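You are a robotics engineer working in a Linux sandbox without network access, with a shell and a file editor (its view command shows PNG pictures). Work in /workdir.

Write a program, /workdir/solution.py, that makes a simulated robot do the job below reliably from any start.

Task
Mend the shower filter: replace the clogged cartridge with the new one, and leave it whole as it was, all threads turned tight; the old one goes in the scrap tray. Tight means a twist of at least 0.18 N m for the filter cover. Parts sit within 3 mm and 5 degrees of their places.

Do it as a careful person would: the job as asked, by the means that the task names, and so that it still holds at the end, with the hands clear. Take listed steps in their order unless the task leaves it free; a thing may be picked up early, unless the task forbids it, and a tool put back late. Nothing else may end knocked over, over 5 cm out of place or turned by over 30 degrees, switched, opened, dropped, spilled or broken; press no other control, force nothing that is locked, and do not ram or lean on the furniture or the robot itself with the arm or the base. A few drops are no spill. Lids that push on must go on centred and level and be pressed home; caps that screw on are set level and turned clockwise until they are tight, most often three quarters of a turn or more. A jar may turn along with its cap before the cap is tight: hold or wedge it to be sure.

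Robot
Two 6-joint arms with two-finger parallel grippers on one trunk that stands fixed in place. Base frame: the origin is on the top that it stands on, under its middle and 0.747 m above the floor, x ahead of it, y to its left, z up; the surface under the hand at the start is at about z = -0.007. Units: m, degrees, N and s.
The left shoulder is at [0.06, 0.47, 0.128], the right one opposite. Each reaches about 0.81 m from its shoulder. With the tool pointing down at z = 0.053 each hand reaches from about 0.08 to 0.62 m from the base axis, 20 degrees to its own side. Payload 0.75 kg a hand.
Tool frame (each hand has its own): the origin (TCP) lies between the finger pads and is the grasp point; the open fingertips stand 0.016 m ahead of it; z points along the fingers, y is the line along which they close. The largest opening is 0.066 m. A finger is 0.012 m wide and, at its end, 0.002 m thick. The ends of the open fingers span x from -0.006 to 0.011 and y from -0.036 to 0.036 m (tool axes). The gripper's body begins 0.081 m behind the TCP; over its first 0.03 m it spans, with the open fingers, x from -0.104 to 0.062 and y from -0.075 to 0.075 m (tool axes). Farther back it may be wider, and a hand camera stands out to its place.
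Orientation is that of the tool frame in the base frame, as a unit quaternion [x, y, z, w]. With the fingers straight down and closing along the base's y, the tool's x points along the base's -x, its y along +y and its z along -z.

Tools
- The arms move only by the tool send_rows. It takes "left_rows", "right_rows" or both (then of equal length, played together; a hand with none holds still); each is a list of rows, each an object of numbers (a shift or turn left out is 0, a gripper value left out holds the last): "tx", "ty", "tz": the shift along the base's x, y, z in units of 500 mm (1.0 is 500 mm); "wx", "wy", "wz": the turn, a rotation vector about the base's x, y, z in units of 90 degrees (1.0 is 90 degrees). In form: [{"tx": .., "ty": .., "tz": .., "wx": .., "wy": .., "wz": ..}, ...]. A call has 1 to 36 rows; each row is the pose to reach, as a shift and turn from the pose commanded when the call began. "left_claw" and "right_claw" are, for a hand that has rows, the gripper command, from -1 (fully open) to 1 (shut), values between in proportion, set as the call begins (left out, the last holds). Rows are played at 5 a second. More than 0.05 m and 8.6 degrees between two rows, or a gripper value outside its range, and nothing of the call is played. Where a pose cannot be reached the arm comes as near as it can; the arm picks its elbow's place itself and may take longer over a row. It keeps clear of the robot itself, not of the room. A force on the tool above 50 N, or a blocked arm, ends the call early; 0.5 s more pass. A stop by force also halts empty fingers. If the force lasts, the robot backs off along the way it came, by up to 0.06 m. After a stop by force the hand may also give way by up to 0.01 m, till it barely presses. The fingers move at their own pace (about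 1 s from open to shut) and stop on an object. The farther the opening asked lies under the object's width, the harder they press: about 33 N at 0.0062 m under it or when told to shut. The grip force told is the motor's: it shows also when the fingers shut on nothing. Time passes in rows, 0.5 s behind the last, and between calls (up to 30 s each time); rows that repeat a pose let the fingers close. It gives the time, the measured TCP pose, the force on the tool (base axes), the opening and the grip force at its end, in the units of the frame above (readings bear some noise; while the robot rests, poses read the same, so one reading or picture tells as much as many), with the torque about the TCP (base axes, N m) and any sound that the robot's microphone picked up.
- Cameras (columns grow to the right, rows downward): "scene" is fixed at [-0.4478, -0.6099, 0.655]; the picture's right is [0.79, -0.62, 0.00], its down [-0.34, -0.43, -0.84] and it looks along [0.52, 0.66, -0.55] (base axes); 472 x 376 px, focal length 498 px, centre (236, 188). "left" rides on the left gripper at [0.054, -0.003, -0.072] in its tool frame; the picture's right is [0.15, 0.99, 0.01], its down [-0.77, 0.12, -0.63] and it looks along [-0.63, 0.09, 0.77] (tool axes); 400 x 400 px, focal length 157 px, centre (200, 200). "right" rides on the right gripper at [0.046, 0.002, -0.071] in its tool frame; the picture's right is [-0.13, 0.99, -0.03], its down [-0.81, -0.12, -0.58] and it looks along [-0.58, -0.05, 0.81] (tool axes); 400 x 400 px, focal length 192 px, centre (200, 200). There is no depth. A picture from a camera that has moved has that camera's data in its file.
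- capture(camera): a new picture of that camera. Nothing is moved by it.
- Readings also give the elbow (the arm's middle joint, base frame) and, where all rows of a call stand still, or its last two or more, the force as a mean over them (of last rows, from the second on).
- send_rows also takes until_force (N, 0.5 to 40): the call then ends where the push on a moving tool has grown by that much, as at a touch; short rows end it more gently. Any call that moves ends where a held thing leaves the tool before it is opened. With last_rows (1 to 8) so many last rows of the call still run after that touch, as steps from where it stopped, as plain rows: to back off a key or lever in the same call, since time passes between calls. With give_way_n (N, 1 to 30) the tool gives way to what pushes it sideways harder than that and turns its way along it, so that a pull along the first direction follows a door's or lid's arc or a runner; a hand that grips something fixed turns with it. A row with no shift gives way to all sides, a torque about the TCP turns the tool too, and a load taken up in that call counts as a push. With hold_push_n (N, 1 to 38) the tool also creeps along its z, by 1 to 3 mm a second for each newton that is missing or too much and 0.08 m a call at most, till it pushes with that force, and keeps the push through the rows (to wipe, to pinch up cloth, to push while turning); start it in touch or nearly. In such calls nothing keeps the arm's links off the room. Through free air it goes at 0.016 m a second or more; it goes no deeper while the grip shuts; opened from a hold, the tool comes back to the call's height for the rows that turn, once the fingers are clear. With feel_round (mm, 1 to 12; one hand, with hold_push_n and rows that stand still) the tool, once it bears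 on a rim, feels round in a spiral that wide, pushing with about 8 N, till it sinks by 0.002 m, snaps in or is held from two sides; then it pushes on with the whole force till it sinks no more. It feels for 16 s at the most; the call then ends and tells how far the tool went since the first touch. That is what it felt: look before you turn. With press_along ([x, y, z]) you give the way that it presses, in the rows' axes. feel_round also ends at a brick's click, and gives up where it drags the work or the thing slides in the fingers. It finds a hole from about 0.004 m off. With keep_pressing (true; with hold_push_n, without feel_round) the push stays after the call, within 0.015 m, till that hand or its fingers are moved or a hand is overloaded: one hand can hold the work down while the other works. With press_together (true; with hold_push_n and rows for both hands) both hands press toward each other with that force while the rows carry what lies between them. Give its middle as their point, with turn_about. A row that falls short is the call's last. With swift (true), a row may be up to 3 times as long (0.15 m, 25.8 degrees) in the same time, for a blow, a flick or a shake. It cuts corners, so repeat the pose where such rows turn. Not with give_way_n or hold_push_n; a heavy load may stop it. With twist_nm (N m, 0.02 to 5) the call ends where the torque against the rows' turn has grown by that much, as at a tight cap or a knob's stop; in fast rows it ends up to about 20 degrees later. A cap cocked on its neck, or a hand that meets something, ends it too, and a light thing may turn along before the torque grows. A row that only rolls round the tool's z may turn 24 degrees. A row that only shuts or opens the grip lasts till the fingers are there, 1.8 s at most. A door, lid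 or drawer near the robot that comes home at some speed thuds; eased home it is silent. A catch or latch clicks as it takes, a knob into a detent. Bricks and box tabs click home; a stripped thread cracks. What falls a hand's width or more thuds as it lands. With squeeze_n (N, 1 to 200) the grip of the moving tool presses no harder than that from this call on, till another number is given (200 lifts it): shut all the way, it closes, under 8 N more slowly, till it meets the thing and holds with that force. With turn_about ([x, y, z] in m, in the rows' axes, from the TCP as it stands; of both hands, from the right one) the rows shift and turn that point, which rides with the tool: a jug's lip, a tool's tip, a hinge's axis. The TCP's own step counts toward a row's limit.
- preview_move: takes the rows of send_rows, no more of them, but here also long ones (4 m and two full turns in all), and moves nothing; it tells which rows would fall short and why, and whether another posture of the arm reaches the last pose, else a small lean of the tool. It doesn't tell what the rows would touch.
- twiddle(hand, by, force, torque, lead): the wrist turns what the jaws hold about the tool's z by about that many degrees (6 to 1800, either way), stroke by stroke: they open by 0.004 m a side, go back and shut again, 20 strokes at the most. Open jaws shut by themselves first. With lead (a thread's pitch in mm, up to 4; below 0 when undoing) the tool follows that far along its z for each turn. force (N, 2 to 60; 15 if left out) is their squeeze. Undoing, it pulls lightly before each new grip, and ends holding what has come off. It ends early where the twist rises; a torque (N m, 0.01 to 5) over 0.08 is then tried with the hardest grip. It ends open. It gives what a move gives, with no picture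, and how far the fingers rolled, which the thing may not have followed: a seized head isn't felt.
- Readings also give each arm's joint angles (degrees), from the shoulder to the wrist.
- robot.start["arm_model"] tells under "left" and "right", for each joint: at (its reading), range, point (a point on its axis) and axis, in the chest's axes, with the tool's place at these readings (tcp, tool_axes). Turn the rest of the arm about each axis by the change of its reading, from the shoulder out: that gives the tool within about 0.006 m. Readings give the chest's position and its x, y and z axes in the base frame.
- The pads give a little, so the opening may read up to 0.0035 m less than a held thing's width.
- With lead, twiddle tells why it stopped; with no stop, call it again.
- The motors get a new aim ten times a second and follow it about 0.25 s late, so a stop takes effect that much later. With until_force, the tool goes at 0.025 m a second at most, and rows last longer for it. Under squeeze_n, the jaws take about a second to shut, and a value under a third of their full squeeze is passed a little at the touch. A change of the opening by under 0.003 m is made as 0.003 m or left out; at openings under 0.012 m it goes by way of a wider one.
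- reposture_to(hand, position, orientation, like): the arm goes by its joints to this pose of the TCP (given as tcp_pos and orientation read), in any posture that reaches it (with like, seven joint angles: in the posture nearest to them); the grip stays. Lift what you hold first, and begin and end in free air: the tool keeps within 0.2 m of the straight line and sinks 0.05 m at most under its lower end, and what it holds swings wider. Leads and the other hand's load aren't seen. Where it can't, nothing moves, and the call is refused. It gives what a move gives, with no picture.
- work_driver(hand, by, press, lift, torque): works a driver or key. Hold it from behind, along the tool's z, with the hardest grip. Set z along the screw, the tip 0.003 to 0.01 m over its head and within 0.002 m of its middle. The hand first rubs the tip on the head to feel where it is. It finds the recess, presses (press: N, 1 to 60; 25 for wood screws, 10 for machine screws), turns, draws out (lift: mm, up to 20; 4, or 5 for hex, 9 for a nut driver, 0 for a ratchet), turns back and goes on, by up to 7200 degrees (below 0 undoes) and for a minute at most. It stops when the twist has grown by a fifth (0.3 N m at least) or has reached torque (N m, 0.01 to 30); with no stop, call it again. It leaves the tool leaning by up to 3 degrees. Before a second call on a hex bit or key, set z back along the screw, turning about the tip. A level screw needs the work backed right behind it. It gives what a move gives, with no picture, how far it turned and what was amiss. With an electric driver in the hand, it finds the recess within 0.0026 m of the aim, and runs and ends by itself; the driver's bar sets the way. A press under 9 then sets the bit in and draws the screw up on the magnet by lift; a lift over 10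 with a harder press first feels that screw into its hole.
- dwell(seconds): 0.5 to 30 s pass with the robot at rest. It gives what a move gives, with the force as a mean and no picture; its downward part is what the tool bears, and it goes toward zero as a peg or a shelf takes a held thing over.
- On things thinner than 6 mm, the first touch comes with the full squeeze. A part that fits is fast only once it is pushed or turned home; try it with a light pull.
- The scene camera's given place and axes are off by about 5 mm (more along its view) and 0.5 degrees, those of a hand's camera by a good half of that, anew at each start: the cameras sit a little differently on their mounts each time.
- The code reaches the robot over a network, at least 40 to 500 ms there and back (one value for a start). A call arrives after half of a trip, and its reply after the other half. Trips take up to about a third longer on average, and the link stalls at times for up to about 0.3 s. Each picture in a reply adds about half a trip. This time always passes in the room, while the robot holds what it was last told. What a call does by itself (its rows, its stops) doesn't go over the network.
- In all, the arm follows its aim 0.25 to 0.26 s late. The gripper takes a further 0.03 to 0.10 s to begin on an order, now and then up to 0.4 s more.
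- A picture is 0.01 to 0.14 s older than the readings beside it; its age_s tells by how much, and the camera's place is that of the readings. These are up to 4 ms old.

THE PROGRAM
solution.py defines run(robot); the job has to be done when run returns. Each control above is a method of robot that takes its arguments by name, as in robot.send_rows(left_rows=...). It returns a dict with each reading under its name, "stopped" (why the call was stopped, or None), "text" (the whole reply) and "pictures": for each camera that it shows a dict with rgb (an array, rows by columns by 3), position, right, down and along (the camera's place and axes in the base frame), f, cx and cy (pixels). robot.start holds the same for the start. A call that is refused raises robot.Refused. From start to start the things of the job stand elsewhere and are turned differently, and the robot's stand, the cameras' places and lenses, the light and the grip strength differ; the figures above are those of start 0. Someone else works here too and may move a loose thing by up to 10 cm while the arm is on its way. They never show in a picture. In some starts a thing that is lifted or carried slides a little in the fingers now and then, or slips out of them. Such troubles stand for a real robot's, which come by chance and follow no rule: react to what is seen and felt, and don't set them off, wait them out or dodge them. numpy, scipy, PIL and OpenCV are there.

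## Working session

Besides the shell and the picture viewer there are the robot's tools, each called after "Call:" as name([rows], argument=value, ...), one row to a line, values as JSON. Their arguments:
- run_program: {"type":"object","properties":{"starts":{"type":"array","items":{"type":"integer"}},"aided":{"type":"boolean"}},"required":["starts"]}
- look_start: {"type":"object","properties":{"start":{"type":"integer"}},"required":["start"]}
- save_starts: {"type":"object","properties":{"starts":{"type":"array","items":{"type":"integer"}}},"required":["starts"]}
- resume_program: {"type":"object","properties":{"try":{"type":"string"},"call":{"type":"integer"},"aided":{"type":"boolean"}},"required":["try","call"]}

Start 0 reads:
clock: 0.0
left_tcp_pos: [0.3959, 0.4695, 0.255]
left_orientation: [0.0, 1.0, 0.001, -0.007]
left_force: [0.5, 0.6, 0.7]
left_moment: [0.01, 0.05, 0.01]
left_opening: 0.0661
left_grasp_force: 0.0
left_joint angles: [0.2, -3.7, 0.0, 89.2, -0.1, 95.4, 0.1]
left_elbow: [0.1, 0.4699, 0.4309]
right_tcp_pos: [0.3725, -0.3729, 0.2606]
right_orientation: [-0.001, 1.0, -0.003, -0.006]
right_force: [0.2, 0.6, 0.1]
right_moment: [-0.01, 0.02, -0.01]
right_opening: 0.0661
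right_grasp_force: 0.1
right_joint angles: [17.3, -5.4, 0.0, 90.0, -0.1, 96.1, 17.2]
right_elbow: [0.0899, -0.4609, 0.432]
chest position: [0.0, -0.0001, 0.128]
chest axes: [[1.0, -0.0001, 0.0], [0.0001, 1.0, 0.0], [0.0, 0.0, 1.0]]
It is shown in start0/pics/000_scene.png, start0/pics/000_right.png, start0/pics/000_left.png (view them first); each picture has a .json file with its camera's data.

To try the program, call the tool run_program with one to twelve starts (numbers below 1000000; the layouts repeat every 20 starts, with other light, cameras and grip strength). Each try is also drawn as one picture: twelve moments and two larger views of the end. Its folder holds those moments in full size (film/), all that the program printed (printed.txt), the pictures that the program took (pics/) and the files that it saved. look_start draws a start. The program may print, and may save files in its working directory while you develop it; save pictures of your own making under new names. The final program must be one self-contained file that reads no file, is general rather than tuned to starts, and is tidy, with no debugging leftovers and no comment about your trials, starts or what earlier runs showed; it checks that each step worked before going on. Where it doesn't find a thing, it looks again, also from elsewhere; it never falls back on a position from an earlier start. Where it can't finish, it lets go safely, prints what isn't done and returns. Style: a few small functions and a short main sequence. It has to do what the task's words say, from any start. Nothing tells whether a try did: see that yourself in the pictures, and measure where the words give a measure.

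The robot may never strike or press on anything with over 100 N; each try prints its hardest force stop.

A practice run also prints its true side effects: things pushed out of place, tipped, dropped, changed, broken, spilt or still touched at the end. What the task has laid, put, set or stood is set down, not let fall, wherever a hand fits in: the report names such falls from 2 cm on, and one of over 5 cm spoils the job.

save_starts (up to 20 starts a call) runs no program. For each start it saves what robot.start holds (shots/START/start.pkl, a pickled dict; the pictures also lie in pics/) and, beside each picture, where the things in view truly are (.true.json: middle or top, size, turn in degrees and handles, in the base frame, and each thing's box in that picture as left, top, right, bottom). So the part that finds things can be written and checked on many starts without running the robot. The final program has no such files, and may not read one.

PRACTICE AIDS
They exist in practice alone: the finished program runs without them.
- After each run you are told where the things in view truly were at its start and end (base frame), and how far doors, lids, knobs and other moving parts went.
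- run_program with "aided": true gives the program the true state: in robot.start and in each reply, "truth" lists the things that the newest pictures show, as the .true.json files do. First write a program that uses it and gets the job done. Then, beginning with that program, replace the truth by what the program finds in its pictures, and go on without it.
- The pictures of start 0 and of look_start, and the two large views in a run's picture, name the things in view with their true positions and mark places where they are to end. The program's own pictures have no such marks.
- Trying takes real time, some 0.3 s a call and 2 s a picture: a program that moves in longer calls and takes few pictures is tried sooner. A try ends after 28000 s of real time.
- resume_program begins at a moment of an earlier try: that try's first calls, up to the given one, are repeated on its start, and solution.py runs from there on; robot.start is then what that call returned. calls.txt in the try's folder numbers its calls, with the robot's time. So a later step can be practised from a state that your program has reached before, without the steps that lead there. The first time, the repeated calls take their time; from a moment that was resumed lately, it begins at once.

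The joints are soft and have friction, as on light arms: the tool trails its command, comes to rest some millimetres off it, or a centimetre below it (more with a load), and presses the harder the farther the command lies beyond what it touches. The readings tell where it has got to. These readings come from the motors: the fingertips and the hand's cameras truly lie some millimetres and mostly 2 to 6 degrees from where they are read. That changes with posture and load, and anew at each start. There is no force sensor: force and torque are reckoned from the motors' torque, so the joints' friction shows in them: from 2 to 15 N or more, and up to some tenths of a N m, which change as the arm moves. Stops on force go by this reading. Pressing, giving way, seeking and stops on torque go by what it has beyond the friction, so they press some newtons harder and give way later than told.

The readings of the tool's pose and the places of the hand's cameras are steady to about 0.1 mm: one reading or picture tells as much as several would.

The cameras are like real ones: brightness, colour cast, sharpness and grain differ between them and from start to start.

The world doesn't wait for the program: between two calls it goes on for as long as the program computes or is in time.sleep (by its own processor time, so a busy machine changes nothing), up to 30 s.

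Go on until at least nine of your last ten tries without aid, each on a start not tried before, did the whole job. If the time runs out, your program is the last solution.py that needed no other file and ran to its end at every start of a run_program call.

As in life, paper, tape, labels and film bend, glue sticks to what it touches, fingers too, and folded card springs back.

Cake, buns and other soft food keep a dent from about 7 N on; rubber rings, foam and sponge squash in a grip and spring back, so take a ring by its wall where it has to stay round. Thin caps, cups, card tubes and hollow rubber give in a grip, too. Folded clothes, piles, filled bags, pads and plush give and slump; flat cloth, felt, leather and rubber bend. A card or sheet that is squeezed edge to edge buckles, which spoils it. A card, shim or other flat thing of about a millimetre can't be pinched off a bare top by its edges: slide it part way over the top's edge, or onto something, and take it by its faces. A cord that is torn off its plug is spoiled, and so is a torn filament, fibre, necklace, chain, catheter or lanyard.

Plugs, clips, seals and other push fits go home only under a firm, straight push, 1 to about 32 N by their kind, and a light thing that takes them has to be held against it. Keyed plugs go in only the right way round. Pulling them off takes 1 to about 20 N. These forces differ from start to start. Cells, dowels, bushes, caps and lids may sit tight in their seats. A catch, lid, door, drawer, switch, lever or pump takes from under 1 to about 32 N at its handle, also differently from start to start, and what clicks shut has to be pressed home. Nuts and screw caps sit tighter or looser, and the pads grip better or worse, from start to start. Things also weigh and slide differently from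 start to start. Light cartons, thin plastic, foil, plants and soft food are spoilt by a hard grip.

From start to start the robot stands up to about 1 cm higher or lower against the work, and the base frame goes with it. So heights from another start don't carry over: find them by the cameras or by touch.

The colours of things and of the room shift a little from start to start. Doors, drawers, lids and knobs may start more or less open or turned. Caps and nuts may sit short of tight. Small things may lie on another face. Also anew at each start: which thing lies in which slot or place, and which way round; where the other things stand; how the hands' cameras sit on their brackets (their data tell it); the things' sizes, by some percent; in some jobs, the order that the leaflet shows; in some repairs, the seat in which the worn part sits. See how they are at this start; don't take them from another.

```bash
cd /workdir && ls -laR . | head -50 && cat start0/pics/*.json
```

```text
.:
total 16
drwxr-xr-x  4 agent agent 4096 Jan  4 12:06 .
drwxr-xr-x 22 root  root  4096 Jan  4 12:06 ..
drwxr-xr-x  2 agent agent 4096 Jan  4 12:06 pics
drwxr-xr-x  3 agent agent 4096 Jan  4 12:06 start0

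./pics:
total 8
drwxr-xr-x 2 agent agent 4096 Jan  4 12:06 .
drwxr-xr-x 4 agent agent 4096 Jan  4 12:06 ..

./start0:
total 12
drwxr-xr-x 3 agent agent 4096 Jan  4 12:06 .
drwxr-xr-x 4 agent agent 4096 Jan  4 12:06 ..
drwxr-xr-x 2 agent agent 4096 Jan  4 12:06 pics

./start0/pics:
total 684
drwxr-xr-x 2 agent agent   4096 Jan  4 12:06 .
drwxr-xr-x 3 agent agent   4096 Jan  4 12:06 ..
-rw-r--r-- 1 agent agent    197 Jan  1  1970 000_left.json
-rw-r--r-- 1 agent agent 229886 Jan  1  1970 000_left.png
-rw-r--r-- 1 agent agent    200 Jan  1  1970 000_right.json
-rw-r--r-- 1 agent agent 182219 Jan  1  1970 000_right.png
-rw-r--r-- 1 agent agent    198 Jan  1  1970 000_scene.json
-rw-r--r-- 1 agent agent 260274 Jan  1  1970 000_scene.png
{"position": [0.3425, 0.4664, 0.3277], "right": [-0.1468, 0.9891, -0.0054], "down": [0.773, 0.1181, 0.6233], "along": [0.6171, 0.0872, -0.782], "f": 157.2, "cx": 200.0, "cy": 200.0, "age_s": 0.026}{"position": [0.3263, -0.3703, 0.3328], "right": [0.1249, 0.9919, 0.0219], "down": [0.8124, -0.1149, 0.5716], "along": [0.5695, -0.0536, -0.8202], "f": 191.9, "cx": 200.0, "cy": 200.0, "age_s": 0.043}{"position": [-0.4478, -0.6099, 0.655], "right": [0.7881, -0.6156, 0.0], "down": [-0.336, -0.4301, -0.8379], "along": [0.5158, 0.6604, -0.5458], "f": 498.5, "cx": 236.0, "cy": 188.0, "age_s": 0.028}
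```

View /workdir/start0/pics/000_scene.png

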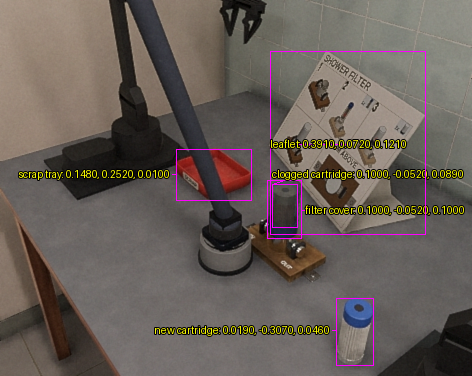

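View /workdir/start0/pics/000_right.png

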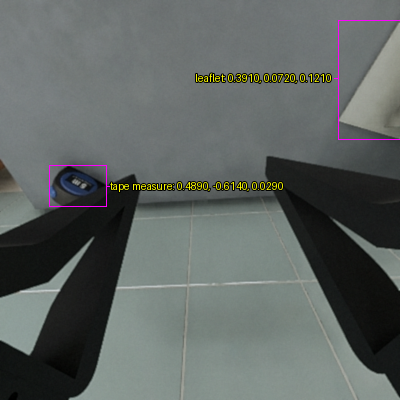

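View /workdir/start0/pics/000_left.png

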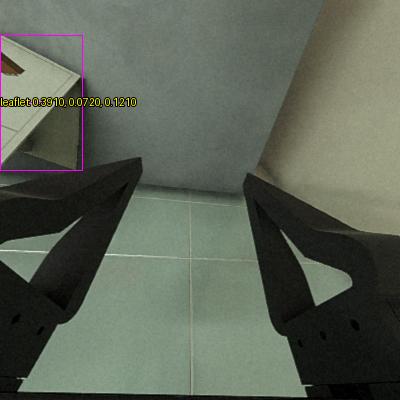

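Call:
save_starts(starts=[0,1,2,3,4,5,6,7,8,9,10,11,12,13,14,15,16,17,18,19])

```text
shots/0: start.pkl, pics/000_scene.true.json, pics/000_right.true.json, pics/000_left.true.json
shots/1: start.pkl, pics/000_scene.true.json, pics/000_right.true.json, pics/000_left.true.json
shots/2: start.pkl, pics/000_scene.true.json, pics/000_right.true.json, pics/000_left.true.json
shots/3: start.pkl, pics/000_scene.true.json, pics/000_right.true.json, pics/000_left.true.json
shots/4: start.pkl, pics/000_scene.true.json, pics/000_right.true.json, pics/000_left.true.json
shots/5: start.pkl, pics/000_scene.true.json, pics/000_right.true.json, pics/000_left.true.json
shots/6: start.pkl, pics/000_scene.true.json, pics/000_right.true.json, pics/000_left.true.json
shots/7: start.pkl, pics/000_scene.true.json, pics/000_right.true.json, pics/000_left.true.json
shots/8: start.pkl, pics/000_scene.true.json, pics/000_right.true.json, pics/000_left.true.json
shots/9: start.pkl, pics/000_scene.true.json, pics/000_right.true.json, pics/000_left.true.json
start 10: the simulator could not run this start; take another
shots/11: start.pkl, pics/000_scene.true.json, pics/000_right.true.json, pics/000_left.true.json
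shots/12: start.pkl, pics/000_scene.true.json, pics/000_right.true.json, pics/000_left.true.json
shots/13: start.pkl, pics/000_scene.true.json, pics/000_right.true.json, pics/000_left.true.json
shots/14: start.pkl, pics/000_scene.true.json, pics/000_right.true.json, pics/000_left.true.json
shots/15: start.pkl, pics/000_scene.true.json, pics/000_right.true.json, pics/000_left.true.json
shots/16: start.pkl, pics/000_scene.true.json, pics/000_right.true.json, pics/000_left.true.json
shots/17: start.pkl, pics/000_scene.true.json, pics/000_right.true.json, pics/000_left.true.json
shots/18: start.pkl, pics/000_scene.true.json, pics/000_right.true.json, pics/000_left.true.json
shots/19: start.pkl, pics/000_scene.true.json, pics/000_right.true.json, pics/000_left.true.json
```

Call:
look_start(start=1)

```text
clock: 0.0
left_tcp_pos: [0.3007, 0.4702, 0.3245]
left_orientation: [0.0, 1.0, 0.001, -0.006]
left_force: [-0.2, 0.8, -0.4]
left_moment: [0.02, -0.03, 0.01]
left_opening: 0.066
left_grasp_force: 0.0
left_joint angles: [0.0, -19.1, 0.0, 91.0, -0.1, 108.9, -0.1]
left_elbow: [0.0181, 0.47, 0.431]
right_tcp_pos: [0.2892, -0.3517, 0.337]
right_orientation: [0.0, 1.0, -0.004, -0.006]
right_force: [0.0, -0.2, 1.1]
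right_moment: [-0.03, -0.02, -0.02]
right_opening: 0.066
right_grasp_force: 0.0
right_joint angles: [27.3, -15.2, 0.0, 85.0, 0.0, 111.0, 27.2]
right_elbow: [0.041, -0.4801, 0.433]
chest position: [0.0, 0.0001, 0.1281]
chest axes: [[1.0, 0.0001, 0.0], [-0.0001, 1.0, 0.0], [0.0, 0.0, 1.0]]
pictures: runs/002_start1/pics/000_scene.png, runs/002_start1/pics/000_right.png, runs/002_start1/pics/000_left.png
```

```bash
cd /workdir && cat shots/0/pics/000_scene.true.json; echo; python3 -c "
import pickle,pprint
d=pickle.load(open('shots/0/start.pkl','rb'))
for k,v in d.items():
    if k=='pictures':
        for c,p in v.items(): print(c,{a:(b.shape if a=='rgb' else b) for a,b in p.items()})
    else: print(k); pprint.pprint(v,width=200)
"; nproc; free -g; python3 -c "import cv2,scipy,numpy;print(cv2.__version__,scipy.__version__,numpy.__version__)"; pip list 2>/dev/null
```

```text
{"time_s": 0.0, "things": [{"name": "new cartridge", "centre": [0.019, -0.307, 0.046], "size": [0.042, 0.042, 0.106], "yaw": 38.0, "tilt": 0, "foot_top_z": [-0.007, 0.099], "box": [336, 298, 373, 365]}, {"name": "filter cover", "centre": [0.1, -0.052, 0.1], "size": [0.059, 0.059, 0.099], "yaw": 127.0, "tilt": 0, "foot_top_z": [0.05, 0.149], "box": [267, 180, 301, 238]}, {"name": "clogged cartridge", "centre": [0.1, -0.052, 0.089], "size": [0.042, 0.042, 0.106], "yaw": -91.0, "tilt": 0, "foot_top_z": [0.036, 0.142], "box": [272, 184, 297, 227]}, {"name": "tape measure", "centre": [0.489, -0.614, 0.029], "size": [0.077, 0.034, 0.072], "yaw": -130.0, "tilt": 1, "foot_top_z": [-0.007, 0.066]}, {"name": "scrap tray", "centre": [0.148, 0.252, 0.01], "size": [0.155, 0.127, 0.033], "yaw": -92.0, "tilt": 0, "foot_top_z": [-0.007, 0.026], "box": [176, 149, 251, 200]}, {"name": "leaflet", "centre": [0.391, 0.072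, 0.121], "size": [0.404, 0.185, 0.255], "yaw": -109.0, "tilt": 0, "foot_top_z": [-0.007, 0.249], "box": [270, 51, 425, 234]}]}
stopped
None
text
('clock: 0.0\n'
 'left_tcp_pos: [0.3959, 0.4695, 0.255]\n'
 'left_orientation: [0.0, 1.0, 0.001, -0.007]\n'
 'left_force: [0.5, 0.6, 0.7]\n'
 'left_moment: [0.01, 0.05, 0.01]\n'
 'left_opening: 0.0661\n'
 'left_grasp_force: 0.0\n'
 'left_joint angles: [0.2, -3.7, 0.0, 89.2, -0.1, 95.4, 0.1]\n'
 'left_elbow: [0.1, 0.4699, 0.4309]\n'
 'right_tcp_pos: [0.3725, -0.3729, 0.2606]\n'
 'right_orientation: [-0.001, 1.0, -0.003, -0.006]\n'
 'right_force: [0.2, 0.6, 0.1]\n'
 'right_moment: [-0.01, 0.02, -0.01]\n'
 'right_opening: 0.0661\n'
 'right_grasp_force: 0.1\n'
 'right_joint angles: [17.3, -5.4, 0.0, 90.0, -0.1, 96.1, 17.2]\n'
 'right_elbow: [0.0899, -0.4609, 0.432]\n'
 'chest position: [0.0, -0.0001, 0.128]\n'
 'chest axes: [[1.0, -0.0001, 0.0], [0.0001, 1.0, 0.0], [0.0, 0.0, 1.0]]')
clock
0.0
left_tcp_pos
[0.3959, 0.4695, 0.255]
left_orientation
[0.0, 1.0, 0.001, -0.007]
left_force
[0.5, 0.6, 0.7]
left_moment
[0.01, 0.05, 0.01]
left_opening
0.0661
left_grasp_force
0.0
left_joint angles
[0.2, -3.7, 0.0, 89.2, -0.1, 95.4, 0.1]
left_elbow
[0.1, 0.4699, 0.4309]
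right_tcp_pos
[0.3725, -0.3729, 0.2606]
right_orientation
[-0.001, 1.0, -0.003, -0.006]
right_force
[0.2, 0.6, 0.1]
right_moment
[-0.01, 0.02, -0.01]
right_opening
0.0661
right_grasp_force
0.1
right_joint angles
[17.3, -5.4, 0.0, 90.0, -0.1, 96.1, 17.2]
right_elbow
[0.0899, -0.4609, 0.432]
chest position
[0.0, -0.0001, 0.128]
chest axes
[[1.0, -0.0001, 0.0], [0.0001, 1.0, 0.0], [0.0, 0.0, 1.0]]
scene {'position': array([-0.4478, -0.6099,  0.655 ]), 'right': array([ 0.7881, -0.6156,  0.    ]), 'down': array([-0.336 , -0.4301, -0.8379]), 'along': array([ 0.5158,  0.6604, -0.5458]), 'f': 498.5, 'cx': 236.0, 'cy': 188.0, 'age_s': 0.028, 'rgb': (376, 472, 3)}
right {'position': array([ 0.3263, -0.3703,  0.3328]), 'right': array([0.1249, 0.9919, 0.0219]), 'down': array([ 0.8124, -0.1149,  0.5716]), 'along': array([ 0.5695, -0.0536, -0.8202]), 'f': 191.9, 'cx': 200.0, 'cy': 200.0, 'age_s': 0.043, 'rgb': (400, 400, 3)}
left {'position': array([0.3425, 0.4664, 0.3277]), 'right': array([-0.1468,  0.9891, -0.0054]), 'down': array([0.773 , 0.1181, 0.6233]), 'along': array([ 0.6171,  0.0872, -0.782 ]), 'f': 157.2, 'cx': 200.0, 'cy': 200.0, 'age_s': 0.026, 'rgb': (400, 400, 3)}
arm_model
{'left': {'at': [0.15, -3.74, 0.0, 89.25, -0.12, 95.38, 0.07],
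          'axis': [[0.0, 0.0, -1.0], [0.0027, 1.0, 0.0], [0.0, 0.0, 0.0], [0.0027, 1.0, 0.0], [-0.9969, 0.0027, -0.0784], [0.0025, 1.0, 0.0021], [0.0155, -0.0021, 0.9999]],
          'point': [[0.06, 0.47, -0.048], [0.06, 0.47, 0.0], [0.06, 0.47, 0.0], [0.0998, 0.4699, 0.3033], [0.2992, 0.4694, 0.319], [0.3989, 0.4691, 0.3268], [0.3973, 0.4693, 0.2221]],
          'range': [[-175.0, 175.0], [-104.0, 70.0], [0.0, 0.0], [2.0, 178.0], [-175.0, 175.0], [-105.0, 126.0], [-175.0, 175.0]],
          'slides': [False, False, False, False, False, False, False],
          'tcp': [0.3959, 0.4695, 0.1271],
          'tool_axes': [[-0.9999, 0.0004, 0.0147], [0.0004, 1.0, 0.0021], [-0.0147, 0.0021, -0.9999]]},
 'right': {'at': [17.33, -5.38, 0.0, 90.02, -0.09, 96.12, 17.21],
           'axis': [[0.0, 0.0, 1.0], [-0.2978, 0.9546, 0.0], [0.0, 0.0, 0.0], [-0.2978, 0.9546, 0.0], [0.9505, 0.2965, 0.0934], [-0.2977, 0.9547, -0.0015], [-0.0123, -0.0054, -0.9999]],
           'point': [[0.06, -0.47, -0.048], [0.06, -0.47, 0.0], [0.06, -0.47, 0.0], [0.0898, -0.4607, 0.3043], [0.2798, -0.4014, 0.323], [0.3749, -0.3718, 0.3323], [0.3736, -0.3723, 0.2276]],
           'range': [[-175.0, 175.0], [-104.0, 70.0], [0.0, 0.0], [2.0, 178.0], [-175.0, 175.0], [-105.0, 126.0], [-175.0, 175.0]],
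           'slides': [False, False, False, False, False, False, False],
           'tcp': [0.3725, -0.3728, 0.1326],
           'tool_axes': [[-0.9999, -0.001, 0.0115], [-0.0011, 1.0, -0.0054], [-0.0115, -0.0054, -0.9999]]}}
2
               total        used        free      shared  buff/cache   available
Mem:               3           0           3           0           0           3
Swap:              0           0           0
4.12.0 1.16.1 2.3.5
```

```bash
cd /workdir && mkdir -p tmp && python3 -c "
from PIL import Image, ImageDraw
import os
ss=[s for s in range(20) if os.path.exists(f'shots/{s}/start.pkl')]
for k in range(0,20,6):
    im=Image.new('RGB',(472*3,376*2))
    for i,s in enumerate(ss[k:k+6]):
        a=Image.open(f'shots/{s}/pics/000_scene.png'); ImageDraw.Draw(a).text((5,5),str(s),fill='yellow')
        im.paste(a,((i%3)*472,(i//3)*376))
    im.save(f'tmp/sheet{k//6}.png')
"
python3 -c "
import json,os
for s in range(20):
    if not os.path.exists(f'/workdir/shots/{s}/start.pkl'): continue
    seen={}
    for c in ['scene','left','right']:
        t=json.load(open(f'/workdir/shots/{s}/pics/000_{c}.true.json'))
        print(s,c,str(t)[:0],end='')
    print()
" >/dev/null
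```

```text
(no output)
```

View /workdir/tmp/sheet0.png

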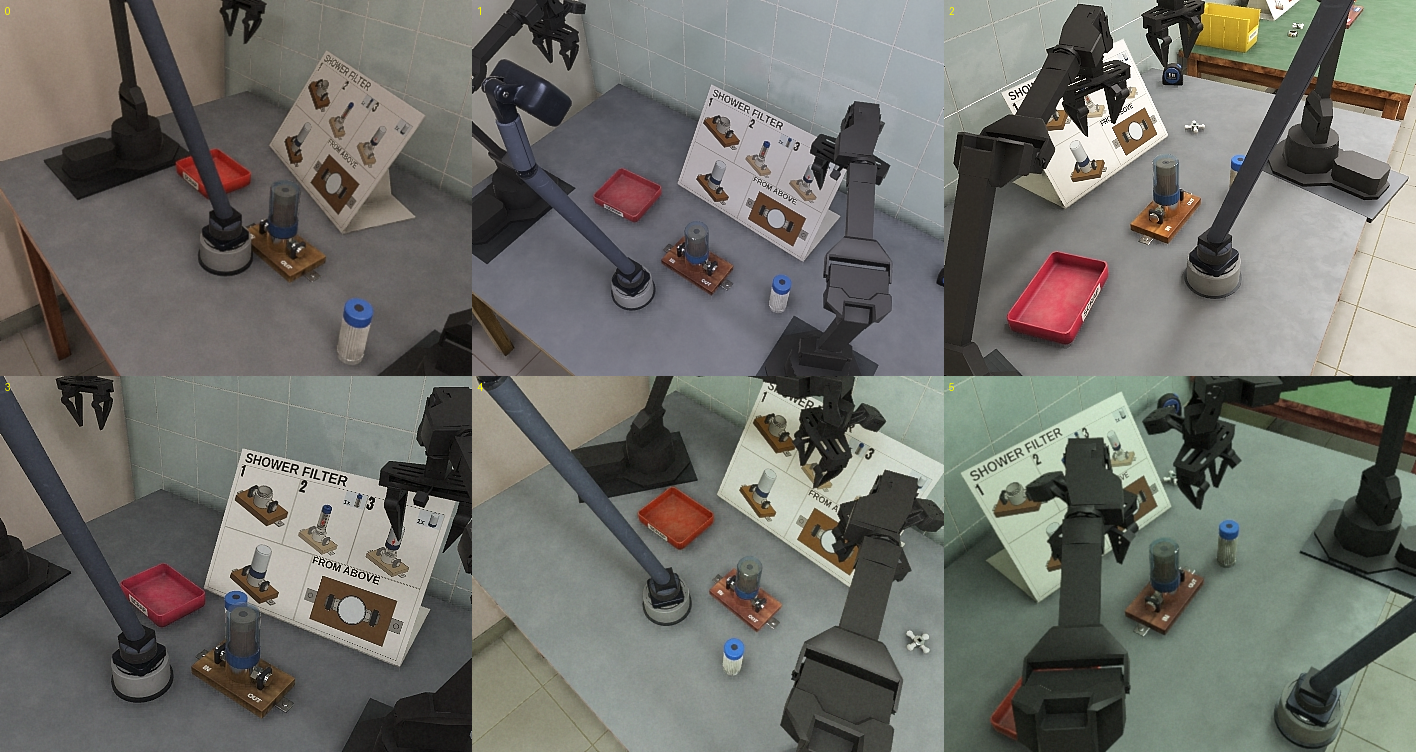

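View /workdir/tmp/sheet1.png

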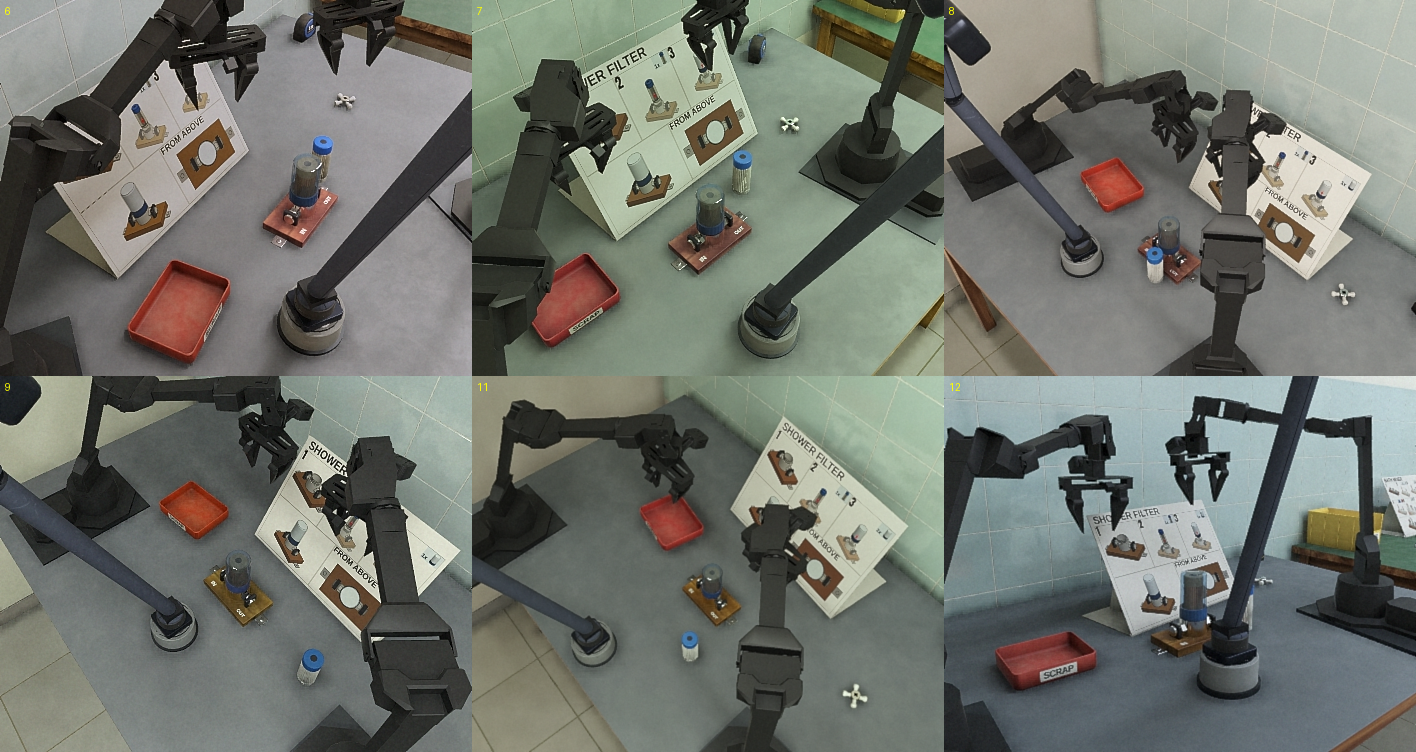

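View /workdir/tmp/sheet2.png

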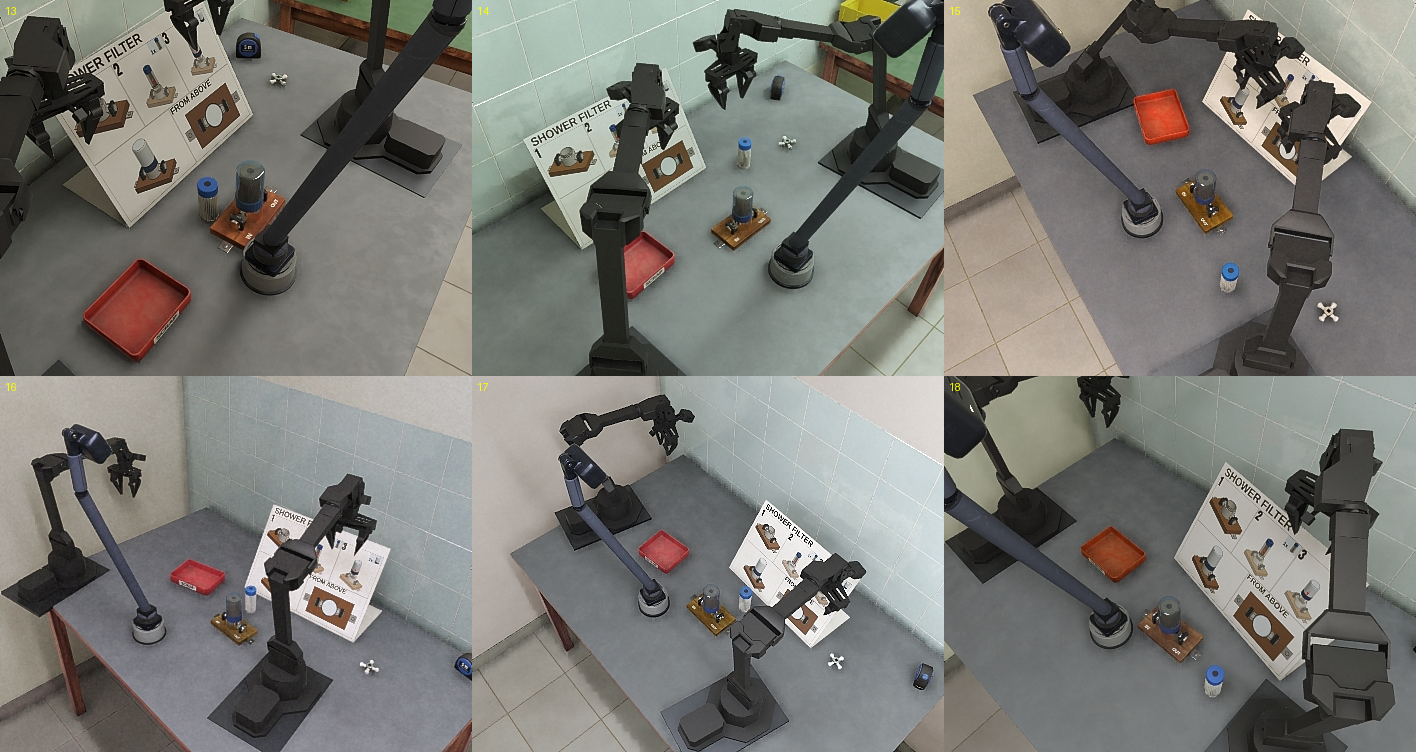

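```bash
cd /workdir && python3 -c "
import json,os,pickle
for s in range(20):
    if not os.path.exists(f'/workdir/shots/{s}/start.pkl'): continue
    seen={}
    for c in ['scene','left','right']:
        t=json.load(open(f'/workdir/shots/{s}/pics/000_{c}.true.json'))
        for th in t['things']:
            seen.setdefault(th['name'],th)
    d=pickle.load(open(f'shots/{s}/start.pkl','rb'))
    p=d['pictures']
    print('---',s,'scene',p['scene']['position'],p['scene']['f'],p['scene']['rgb'].shape,'L',p['left']['f'],'R',p['right']['f'],d['left_tcp_pos'],d['right_tcp_pos'])
    for n,th in sorted(seen.items()): print('   ',n,th['centre'],th['size'],th['yaw'],th['tilt'],th['foot_top_z'],{k:v for k,v in th.items() if k not in ('name','centre','size','yaw','tilt','foot_top_z')})
"
```

```text
--- 0 scene [-0.4478 -0.6099  0.655 ] 498.5 (376, 472, 3) L 157.2 R 191.9 [0.3959, 0.4695, 0.255] [0.3725, -0.3729, 0.2606]
    clogged cartridge [0.1, -0.052, 0.089] [0.042, 0.042, 0.106] -91.0 0 [0.036, 0.142] {'box': [272, 184, 297, 227]}
    filter cover [0.1, -0.052, 0.1] [0.059, 0.059, 0.099] 127.0 0 [0.05, 0.149] {'box': [267, 180, 301, 238]}
    leaflet [0.391, 0.072, 0.121] [0.404, 0.185, 0.255] -109.0 0 [-0.007, 0.249] {'box': [270, 51, 425, 234]}
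    new cartridge [0.019, -0.307, 0.046] [0.042, 0.042, 0.106] 38.0 0 [-0.007, 0.099] {'box': [336, 298, 373, 365]}
    scrap tray [0.148, 0.252, 0.01] [0.155, 0.127, 0.033] -92.0 0 [-0.007, 0.026] {'box': [176, 149, 251, 200]}
    tape measure [0.489, -0.614, 0.029] [0.077, 0.034, 0.072] -130.0 1 [-0.007, 0.066] {}
--- 1 scene [-0.4667 -0.5384  1.1395] 516.5 (376, 472, 3) L 192.4 R 182.5 [0.3007, 0.4702, 0.3245] [0.2892, -0.3517, 0.337]
    clogged cartridge [0.149, -0.089, 0.096] [0.043, 0.043, 0.108] -92.0 0 [0.042, 0.149] {'box': [216, 225, 234, 257]}
    cross handle [0.29, -0.434, 0.008] [0.056, 0.056, 0.018] -19.0 0 [-0.001, 0.017] {}
    filter cover [0.149, -0.089, 0.106] [0.06, 0.06, 0.1] 10.0 0 [0.056, 0.156] {'box': [212, 221, 237, 264]}
    leaflet [0.432, -0.1, 0.136] [0.434, 0.199, 0.274] -95.0 0 [-0.001, 0.273] {'box': [206, 85, 375, 262]}
    new cartridge [0.169, -0.316, 0.052] [0.043, 0.043, 0.108] -59.0 0 [-0.001, 0.106] {'box': [297, 275, 319, 313]}Traceback (most recent call last):
  File "<string>", line 13, in <module>
    for n,th in sorted(seen.items()): print('   ',n,th['centre'],th['size'],th['yaw'],th['tilt'],th['foot_top_z'],{k:v for k,v in th.items() if k not in ('name','centre','size','yaw','tilt','foot_top_z')})
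                                                    ~~^^^^^^^^^^
KeyError: 'centre'
```

```bash
cd /workdir && python3 -c "
import json,os,pickle
rows={}
for s in range(20):
    if not os.path.exists(f'/workdir/shots/{s}/start.pkl'): continue
    seen={}
    for c in ['scene','left','right']:
        t=json.load(open(f'/workdir/shots/{s}/pics/000_{c}.true.json'))
        for th in t['things']:
            seen.setdefault(th['name'],th)
    d=pickle.load(open(f'shots/{s}/start.pkl','rb'))
    p=d['pictures']
    print(s,'scene',p['scene']['position'],p['scene']['f'],'L',p['left']['f'],'R',p['right']['f'],d['left_tcp_pos'],d['right_tcp_pos'], d['chest position'])
    for n,th in seen.items(): rows.setdefault(n,[]).append((s,th))
for n,l in rows.items():
    if n in ('tape measure',): continue
    print(n)
    for s,th in l: print('  ',s,*[v for k,v in th.items() if k not in ('name','box')])
print(rows['scrap tray'][1])
"
```

```text
0 scene [-0.4478 -0.6099  0.655 ] 498.5 L 157.2 R 191.9 [0.3959, 0.4695, 0.255] [0.3725, -0.3729, 0.2606] [0.0, -0.0001, 0.128]
1 scene [-0.4667 -0.5384  1.1395] 516.5 L 192.4 R 182.5 [0.3007, 0.4702, 0.3245] [0.2892, -0.3517, 0.337] [0.0, 0.0001, 0.1281]
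2 scene [-0.3817  0.5259  0.6911] 488.0 L 160.6 R 185.4 [0.2877, 0.0174, 0.2356] [0.2825, -0.2129, 0.3037] [-0.0001, 0.0001, 0.128]
3 scene [-0.4676 -0.486   0.6734] 509.3 L 163.1 R 184.3 [0.3963, 0.4709, 0.2744] [0.2551, -0.3735, 0.2802] [0.0001, 0.0, 0.1282]
4 scene [-0.0543 -0.5015  0.8492] 438.1 L 169.5 R 174.7 [0.3403, 0.0903, 0.229] [0.3122, -0.1645, 0.2297] [0.0002, -0.0002, 0.1282]
5 scene [-0.0389  0.4695  0.7906] 511.9 L 164.9 R 165.0 [0.3454, 0.0698, 0.2306] [0.307, -0.1741, 0.2316] [-0.0, -0.0001, 0.1278]
6 scene [-0.3562  0.2848  0.7591] 516.5 L 165.3 R 163.8 [0.2851, 0.046, 0.2758] [0.2882, -0.2047, 0.2794] [0.0001, -0.0001, 0.128]
7 scene [-0.1912  0.3905  0.8393] 516.5 L 172.7 R 177.9 [0.3437, 0.0776, 0.2308] [0.3252, -0.2628, 0.296] [0.0, 0.0001, 0.1281]
8 scene [-0.2736 -0.787   1.0809] 516.5 L 176.4 R 187.6 [0.2885, 0.0012, 0.2297] [0.2696, -0.2289, 0.3167] [-0.0001, 0.0002, 0.1279]
9 scene [-0.17   -0.4113  0.8817] 418.7 L 166.8 R 192.5 [0.34, 0.0928, 0.2347] [0.2982, -0.1878, 0.2825] [-0.0001, 0.0001, 0.1281]
11 scene [-0.1741 -0.5816  1.1713] 516.5 L 178.4 R 189.4 [0.338, 0.0994, 0.2288] [0.3429, -0.2361, 0.2306] [-0.0, -0.0001, 0.128]
12 scene [-0.5389  0.4849  0.3896] 469.4 L 183.9 R 171.3 [0.3442, 0.0754, 0.2276] [0.3064, -0.1752, 0.272] [-0.0001, 0.0001, 0.1279]
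13 scene [-0.2598  0.4243  0.7817] 478.6 L 162.3 R 162.7 [0.3262, 0.133, 0.234] [0.305, -0.1778, 0.3008] [0.0, 0.0002, 0.1281]
14 scene [-0.3581  0.6717  1.0248] 516.5 L 182.4 R 183.7 [0.3284, 0.1289, 0.2653] [0.3227, -0.1424, 0.2697] [0.0001, 0.0, 0.1278]
15 scene [-0.2055 -0.6032  1.1941] 516.5 L 161.0 R 191.5 [0.3463, 0.0624, 0.2253] [0.3114, -0.166, 0.2753] [-0.0001, 0.0, 0.1279]
16 scene [-0.8653 -0.9582  1.1504] 516.5 L 163.2 R 193.4 [0.3948, 0.4707, 0.2028] [0.3371, -0.4848, 0.3396] [-0.0, -0.0001, 0.1279]
17 scene [-0.3299 -0.9403  1.5215] 516.5 L 193.1 R 186.6 [0.2984, 0.4699, 0.2238] [0.3808, -0.3876, 0.2287] [0.0001, 0.0001, 0.1279]
18 scene [-0.2196 -0.4494  0.9084] 396.0 L 163.4 R 188.9 [0.3948, 0.4695, 0.2029] [0.2887, -0.3029, 0.3632] [0.0, 0.0001, 0.1281]
19 scene [-0.7996 -1.486   1.5788] 516.5 L 191.4 R 165.1 [0.3945, 0.4693, 0.2031] [0.3217, -0.3742, 0.3178] [-0.0001, -0.0001, 0.1281]
new cartridge
   0 [0.019, -0.307, 0.046] [0.042, 0.042, 0.106] 38.0 0 [-0.007, 0.099]
   1 [0.169, -0.316, 0.052] [0.043, 0.043, 0.108] -59.0 0 [-0.001, 0.106]
   2 [0.114, -0.236, 0.051] [0.041, 0.041, 0.102] -32.0 0 [0.0, 0.102]
   3 [0.175, -0.088, 0.048] [0.043, 0.043, 0.108] 49.0 0 [-0.006, 0.101]
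   4 [0.095, -0.181, 0.043] [0.038, 0.038, 0.095] 101.0 0 [-0.005, 0.09]
   5 [0.293, -0.252, 0.044] [0.042, 0.042, 0.104] 79.0 0 [-0.009, 0.096]
   6 [0.302, -0.184, 0.043] [0.039, 0.039, 0.098] -56.0 0 [-0.006, 0.091]
   7 [0.241, -0.241, 0.046] [0.04, 0.04, 0.1] -113.0 0 [-0.004, 0.096]
   8 [0.124, -0.153, 0.045] [0.039, 0.039, 0.098] -7.0 0 [-0.004, 0.094]
   9 [0.158, -0.275, 0.048] [0.042, 0.042, 0.105] -62.0 0 [-0.005, 0.1]
   11 [0.159, -0.178, 0.043] [0.037, 0.037, 0.094] -171.0 0 [-0.004, 0.09]
   12 [0.166, -0.185, 0.042] [0.041, 0.041, 0.102] -25.0 0 [-0.009, 0.093]
   13 [0.174, -0.028, 0.048] [0.041, 0.041, 0.102] -15.0 0 [-0.003, 0.099]
   14 [0.323, -0.209, 0.039] [0.037, 0.037, 0.093] -47.0 0 [-0.007, 0.086]
   15 [0.103, -0.263, 0.04] [0.039, 0.039, 0.098] 28.0 0 [-0.009, 0.089]
   16 [0.288, -0.201, 0.044] [0.037, 0.037, 0.093] -17.0 0 [-0.003, 0.091]
   17 [0.267, -0.168, 0.042] [0.041, 0.041, 0.102] 5.0 0 [-0.009, 0.093]
   18 [0.061, -0.287, 0.046] [0.039, 0.039, 0.098] -92.0 0 [-0.003, 0.095]
   19 [-0.001, -0.187, 0.04] [0.037, 0.037, 0.093] -84.0 0 [-0.006, 0.087]
filter cover
   0 [0.1, -0.052, 0.1] [0.059, 0.059, 0.099] 127.0 0 [0.05, 0.149]
   1 [0.149, -0.089, 0.106] [0.06, 0.06, 0.1] 10.0 0 [0.056, 0.156]
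   2 [0.187, -0.073, 0.101] [0.057, 0.057, 0.095] 29.0 0 [0.054, 0.149]
   3 [0.093, -0.153, 0.1] [0.06, 0.06, 0.1] -98.0 0 [0.05, 0.15]
   4 [0.171, -0.039, 0.091] [0.053, 0.053, 0.088] 114.0 0 [0.046, 0.135]
   5 [0.345, -0.09, 0.095] [0.059, 0.059, 0.097] -18.0 0 [0.047, 0.144]
   6 [0.221, -0.1, 0.091] [0.055, 0.055, 0.091] 31.0 0 [0.046, 0.136]
   7 [0.204, -0.088, 0.096] [0.056, 0.056, 0.093] 85.0 0 [0.049, 0.143]
   8 [0.185, -0.126, 0.093] [0.055, 0.055, 0.091] -81.0 0 [0.047, 0.138]
   9 [0.175, -0.02, 0.099] [0.059, 0.059, 0.097] -91.0 0 [0.05, 0.147]
   11 [0.303, -0.099, 0.09] [0.053, 0.053, 0.087] 93.0 0 [0.047, 0.134]
   12 [0.177, -0.056, 0.093] [0.057, 0.057, 0.095] -23.0 0 [0.045, 0.14]
   13 [0.108, -0.077, 0.098] [0.057, 0.057, 0.095] -84.0 0 [0.05, 0.145]
   14 [0.175, -0.022, 0.084] [0.052, 0.052, 0.086] -95.0 0 [0.041, 0.127]
   15 [0.162, -0.04, 0.088] [0.055, 0.055, 0.091] -87.0 0 [0.042, 0.133]
   16 [0.176, -0.211, 0.09] [0.052, 0.052, 0.087] -14.0 0 [0.047, 0.134]
   17 [0.151, -0.135, 0.092] [0.057, 0.057, 0.095] -78.0 0 [0.044, 0.139]
   18 [0.095, -0.117, 0.094] [0.055, 0.055, 0.091] 25.0 0 [0.049, 0.14]
   19 [0.112, -0.117, 0.085] [0.052, 0.052, 0.086] -90.0 0 [0.042, 0.129]
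clogged cartridge
   0 [0.1, -0.052, 0.089] [0.042, 0.042, 0.106] -91.0 0 [0.036, 0.142]
   1 [0.149, -0.089, 0.096] [0.043, 0.043, 0.108] -92.0 0 [0.042, 0.149]
   2 [0.187, -0.073, 0.092] [0.041, 0.041, 0.102] -77.0 0 [0.04, 0.143]
   3 [0.093, -0.153, 0.091] [0.043, 0.043, 0.108] -98.0 0 [0.037, 0.144]
   4 [0.171, -0.039, 0.081] [0.038, 0.038, 0.095] -59.0 0 [0.033, 0.128]
   5 [0.345, -0.09, 0.085] [0.042, 0.042, 0.104] -88.0 0 [0.033, 0.138]
   6 [0.221, -0.1, 0.082] [0.039, 0.039, 0.098] -57.0 0 [0.033, 0.131]
   7 [0.204, -0.088, 0.086] [0.04, 0.04, 0.1] -97.0 0 [0.036, 0.136]
   8 [0.185, -0.126, 0.084] [0.039, 0.039, 0.098] -81.0 0 [0.035, 0.133]
   9 [0.175, -0.02, 0.09] [0.042, 0.042, 0.105] -91.0 0 [0.037, 0.142]
   11 [0.303, -0.099, 0.081] [0.037, 0.037, 0.094] -94.0 0 [0.034, 0.128]
   12 [0.177, -0.056, 0.083] [0.041, 0.041, 0.102] -87.0 0 [0.032, 0.134]
   13 [0.108, -0.077, 0.089] [0.041, 0.041, 0.102] -84.0 0 [0.038, 0.14]
   14 [0.175, -0.022, 0.076] [0.037, 0.037, 0.093] -95.0 0 [0.03, 0.123]
   15 [0.162, -0.04, 0.079] [0.039, 0.039, 0.098] -87.0 0 [0.031, 0.128]
   16 [0.176, -0.211, 0.081] [0.037, 0.037, 0.093] -102.0 0 [0.035, 0.128]
   17 [0.151, -0.135, 0.083] [0.041, 0.041, 0.102] -78.0 0 [0.031, 0.134]
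   18 [0.095, -0.117, 0.085] [0.039, 0.039, 0.098] -88.0 0 [0.036, 0.134]
   19 [0.112, -0.117, 0.077] [0.037, 0.037, 0.093] -90.0 0 [0.031, 0.124]
scrap tray
   0 [0.148, 0.252, 0.01] [0.155, 0.127, 0.033] -92.0 0 [-0.007, 0.026]
   1 [0.227, 0.209, 0.014] [0.151, 0.135, 0.031] -86.0 0 [-0.001, 0.029]
   2 [0.167, 0.228, 0.016] [0.171, 0.118, 0.034] -65.0 0 [0.0, 0.033]
   4 [0.076, 0.233, 0.011] [0.153, 0.131, 0.031] -57.0 0 [-0.005, 0.026]
   5 [0.385, 0.21, 0.008] [0.164, 0.122, 0.033] -82.0 0 [-0.009, 0.025]
   6 [0.101, 0.188, 0.011] [0.152, 0.116, 0.033] -47.0 0 [-0.006, 0.027]
   7 [0.315, 0.187, 0.012] [0.153, 0.119, 0.033] -100.0 0 [-0.004, 0.029]
   8 [0.196, 0.178, 0.012] [0.163, 0.129, 0.033] -93.0 0 [-0.004, 0.029]
   9 [0.25, 0.261, 0.012] [0.159, 0.126, 0.034] -84.0 0 [-0.005, 0.029]
   11 [0.391, 0.162, 0.011] [0.16, 0.13, 0.03] -103.0 0 [-0.004, 0.027]
   12 [0.236, 0.236, 0.008] [0.151, 0.124, 0.033] -90.0 0 [-0.009, 0.025]
   13 [0.127, 0.216, 0.012] [0.15, 0.129, 0.031] -86.0 0 [-0.003, 0.028]
   14 [0.279, 0.247, 0.01] [0.151, 0.119, 0.033] -90.0 0 [-0.007, 0.026]
   15 [0.195, 0.272, 0.007] [0.165, 0.131, 0.031] -103.0 0 [-0.009, 0.022]
   17 [0.13, 0.18, 0.007] [0.149, 0.13, 0.032] -71.0 0 [-0.009, 0.023]
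   18 [0.156, 0.173, 0.012] [0.157, 0.121, 0.03] -90.0 0 [-0.003, 0.027]
   19 [0.176, 0.17, 0.01] [0.15, 0.117, 0.032] -84.0 0 [-0.006, 0.026]
leaflet
   0 [0.391, 0.072, 0.121] [0.404, 0.185, 0.255] -109.0 0 [-0.007, 0.249]
   1 [0.432, -0.1, 0.136] [0.434, 0.199, 0.274] -95.0 0 [-0.001, 0.273]
   2 [0.486, -0.126, 0.124] [0.393, 0.18, 0.248] -83.0 0 [0.0, 0.248]
   3 [0.376, -0.163, 0.134] [0.444, 0.204, 0.281] -91.0 0 [-0.006, 0.274]
   4 [0.404, 0.151, 0.137] [0.447, 0.205, 0.282] -60.0 0 [-0.005, 0.278]
   5 [0.618, -0.157, 0.119] [0.404, 0.185, 0.255] -99.0 0 [-0.009, 0.246]
   6 [0.402, 0.145, 0.125] [0.415, 0.19, 0.262] -58.0 0 [-0.006, 0.256]
   7 [0.434, -0.195, 0.136] [0.446, 0.204, 0.281] -94.0 0 [-0.004, 0.277]
   8 [0.5, -0.157, 0.133] [0.433, 0.199, 0.274] -84.0 0 [-0.004, 0.27]
   9 [0.415, -0.118, 0.127] [0.417, 0.191, 0.263] -93.0 0 [-0.005, 0.259]
   11 [0.619, -0.147, 0.134] [0.437, 0.2, 0.276] -99.0 0 [-0.004, 0.272]
   12 [0.393, -0.132, 0.114] [0.389, 0.178, 0.246] -78.0 0 [-0.009, 0.237]
   13 [0.394, -0.118, 0.138] [0.448, 0.206, 0.283] -87.0 0 [-0.003, 0.28]
   14 [0.507, 0.084, 0.129] [0.43, 0.197, 0.272] -94.0 0 [-0.007, 0.265]
   15 [0.471, 0.086, 0.125] [0.422, 0.193, 0.267] -79.0 0 [-0.009, 0.258]
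   16 [0.461, -0.343, 0.137] [0.444, 0.203, 0.28] -94.0 0 [-0.003, 0.277]
   17 [0.435, -0.19, 0.123] [0.42, 0.193, 0.265] -81.0 0 [-0.009, 0.256]
   18 [0.327, -0.193, 0.136] [0.44, 0.202, 0.278] -101.0 0 [-0.003, 0.275]
   19 [0.316, -0.243, 0.134] [0.445, 0.204, 0.281] -90.0 0 [-0.006, 0.275]
scrap
   1 [0.227, 0.209, 0.002] [0.146, 0.129] -86.0
   2 [0.167, 0.228, 0.004] [0.165, 0.112] -65.0
   3 [0.202, 0.115, -0.002] [0.153, 0.116] -107.0
   4 [0.076, 0.233, -0.001] [0.147, 0.125] -57.0
   5 [0.385, 0.21, -0.004] [0.158, 0.116] -82.0
   6 [0.101, 0.188, -0.002] [0.147, 0.111] -47.0
   7 [0.315, 0.187, 0.0] [0.148, 0.113] -100.0
   8 [0.196, 0.178, 0.0] [0.157, 0.123] -93.0
   9 [0.25, 0.261, 0.0] [0.153, 0.12] -84.0
   11 [0.391, 0.162, 0.0] [0.154, 0.123] -103.0
   12 [0.236, 0.236, -0.004] [0.145, 0.118] -90.0
   13 [0.127, 0.216, 0.001] [0.144, 0.123] -86.0
   14 [0.279, 0.247, -0.003] [0.145, 0.114] -90.0
   15 [0.195, 0.272, -0.005] [0.159, 0.125] -103.0
   16 [0.312, 0.051, 0.001] [0.164, 0.116] -87.0
   17 [0.13, 0.18, -0.005] [0.143, 0.124] -71.0
   18 [0.156, 0.173, 0.001] [0.151, 0.115] -90.0
   19 [0.176, 0.17, -0.002] [0.144, 0.112] -84.0
cross handle
   1 [0.29, -0.434, 0.008] [0.056, 0.056, 0.018] -19.0 0 [-0.001, 0.017]
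   2 [0.389, -0.41, 0.009] [0.056, 0.056, 0.018] 47.0 0 [0.0, 0.018]
   3 [0.237, -0.541, 0.003] [0.056, 0.056, 0.018] -19.0 0 [-0.006, 0.012]
   4 [0.489, -0.237, 0.004] [0.056, 0.056, 0.018] 16.0 0 [-0.005, 0.013]
   5 [0.549, -0.437, 0.0] [0.056, 0.056, 0.018] -40.0 0 [-0.009, 0.009]
   6 [0.504, -0.372, 0.003] [0.056, 0.056, 0.018] -1.0 0 [-0.006, 0.012]
   7 [0.271, -0.482, 0.005] [0.056, 0.056, 0.018] -8.0 0 [-0.004, 0.014]
   8 [0.464, -0.466, 0.005] [0.056, 0.056, 0.018] 52.0 0 [-0.004, 0.014]
   9 [0.37, -0.429, 0.004] [0.056, 0.056, 0.018] 56.0 0 [-0.005, 0.013]
   11 [0.368, -0.519, 0.005] [0.056, 0.056, 0.018] -59.0 0 [-0.004, 0.014]
   12 [0.379, -0.459, 0.0] [0.056, 0.056, 0.018] -53.0 0 [-0.009, 0.009]
   13 [0.338, -0.508, 0.006] [0.056, 0.056, 0.018] -19.0 0 [-0.003, 0.015]
   14 [0.284, -0.369, 0.002] [0.056, 0.056, 0.018] -31.0 0 [-0.007, 0.011]
   15 [0.275, -0.433, 0.0] [0.056, 0.056, 0.018] 16.0 0 [-0.009, 0.009]
   16 [0.27, -0.645, 0.006] [0.056, 0.056, 0.018] 6.0 0 [-0.003, 0.015]
   17 [0.411, -0.492, 0.0] [0.056, 0.056, 0.018] -4.0 0 [-0.009, 0.009]
   18 [0.287, -0.499, 0.006] [0.056, 0.056, 0.018] -22.0 0 [-0.003, 0.015]
   19 [0.296, -0.519, 0.003] [0.056, 0.056, 0.018] 11.0 0 [-0.006, 0.012]
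(1, {'name': 'scrap tray', 'centre': [0.227, 0.209, 0.014], 'size': [0.151, 0.135, 0.031], 'yaw': -86.0, 'tilt': 0, 'foot_top_z': [-0.001, 0.029], 'box': [121, 168, 190, 222]})
```

```bash
cd /workdir && python3 -c "
from PIL import Image
a=Image.open('shots/3/pics/000_scene.png').crop((180,60,472,350)).resize((292*4,290*4),Image.LANCZOS); a.save('tmp/a.png')
a=Image.open('shots/2/pics/000_scene.png').crop((170,140,320,260)).resize((150*6,120*6),Image.LANCZOS); a.save('tmp/b.png')
a=Image.open('shots/16/pics/000_scene.png').resize((472*3,376*3),Image.LANCZOS); a.save('tmp/c.png')
"
```

```text
(no output)
```

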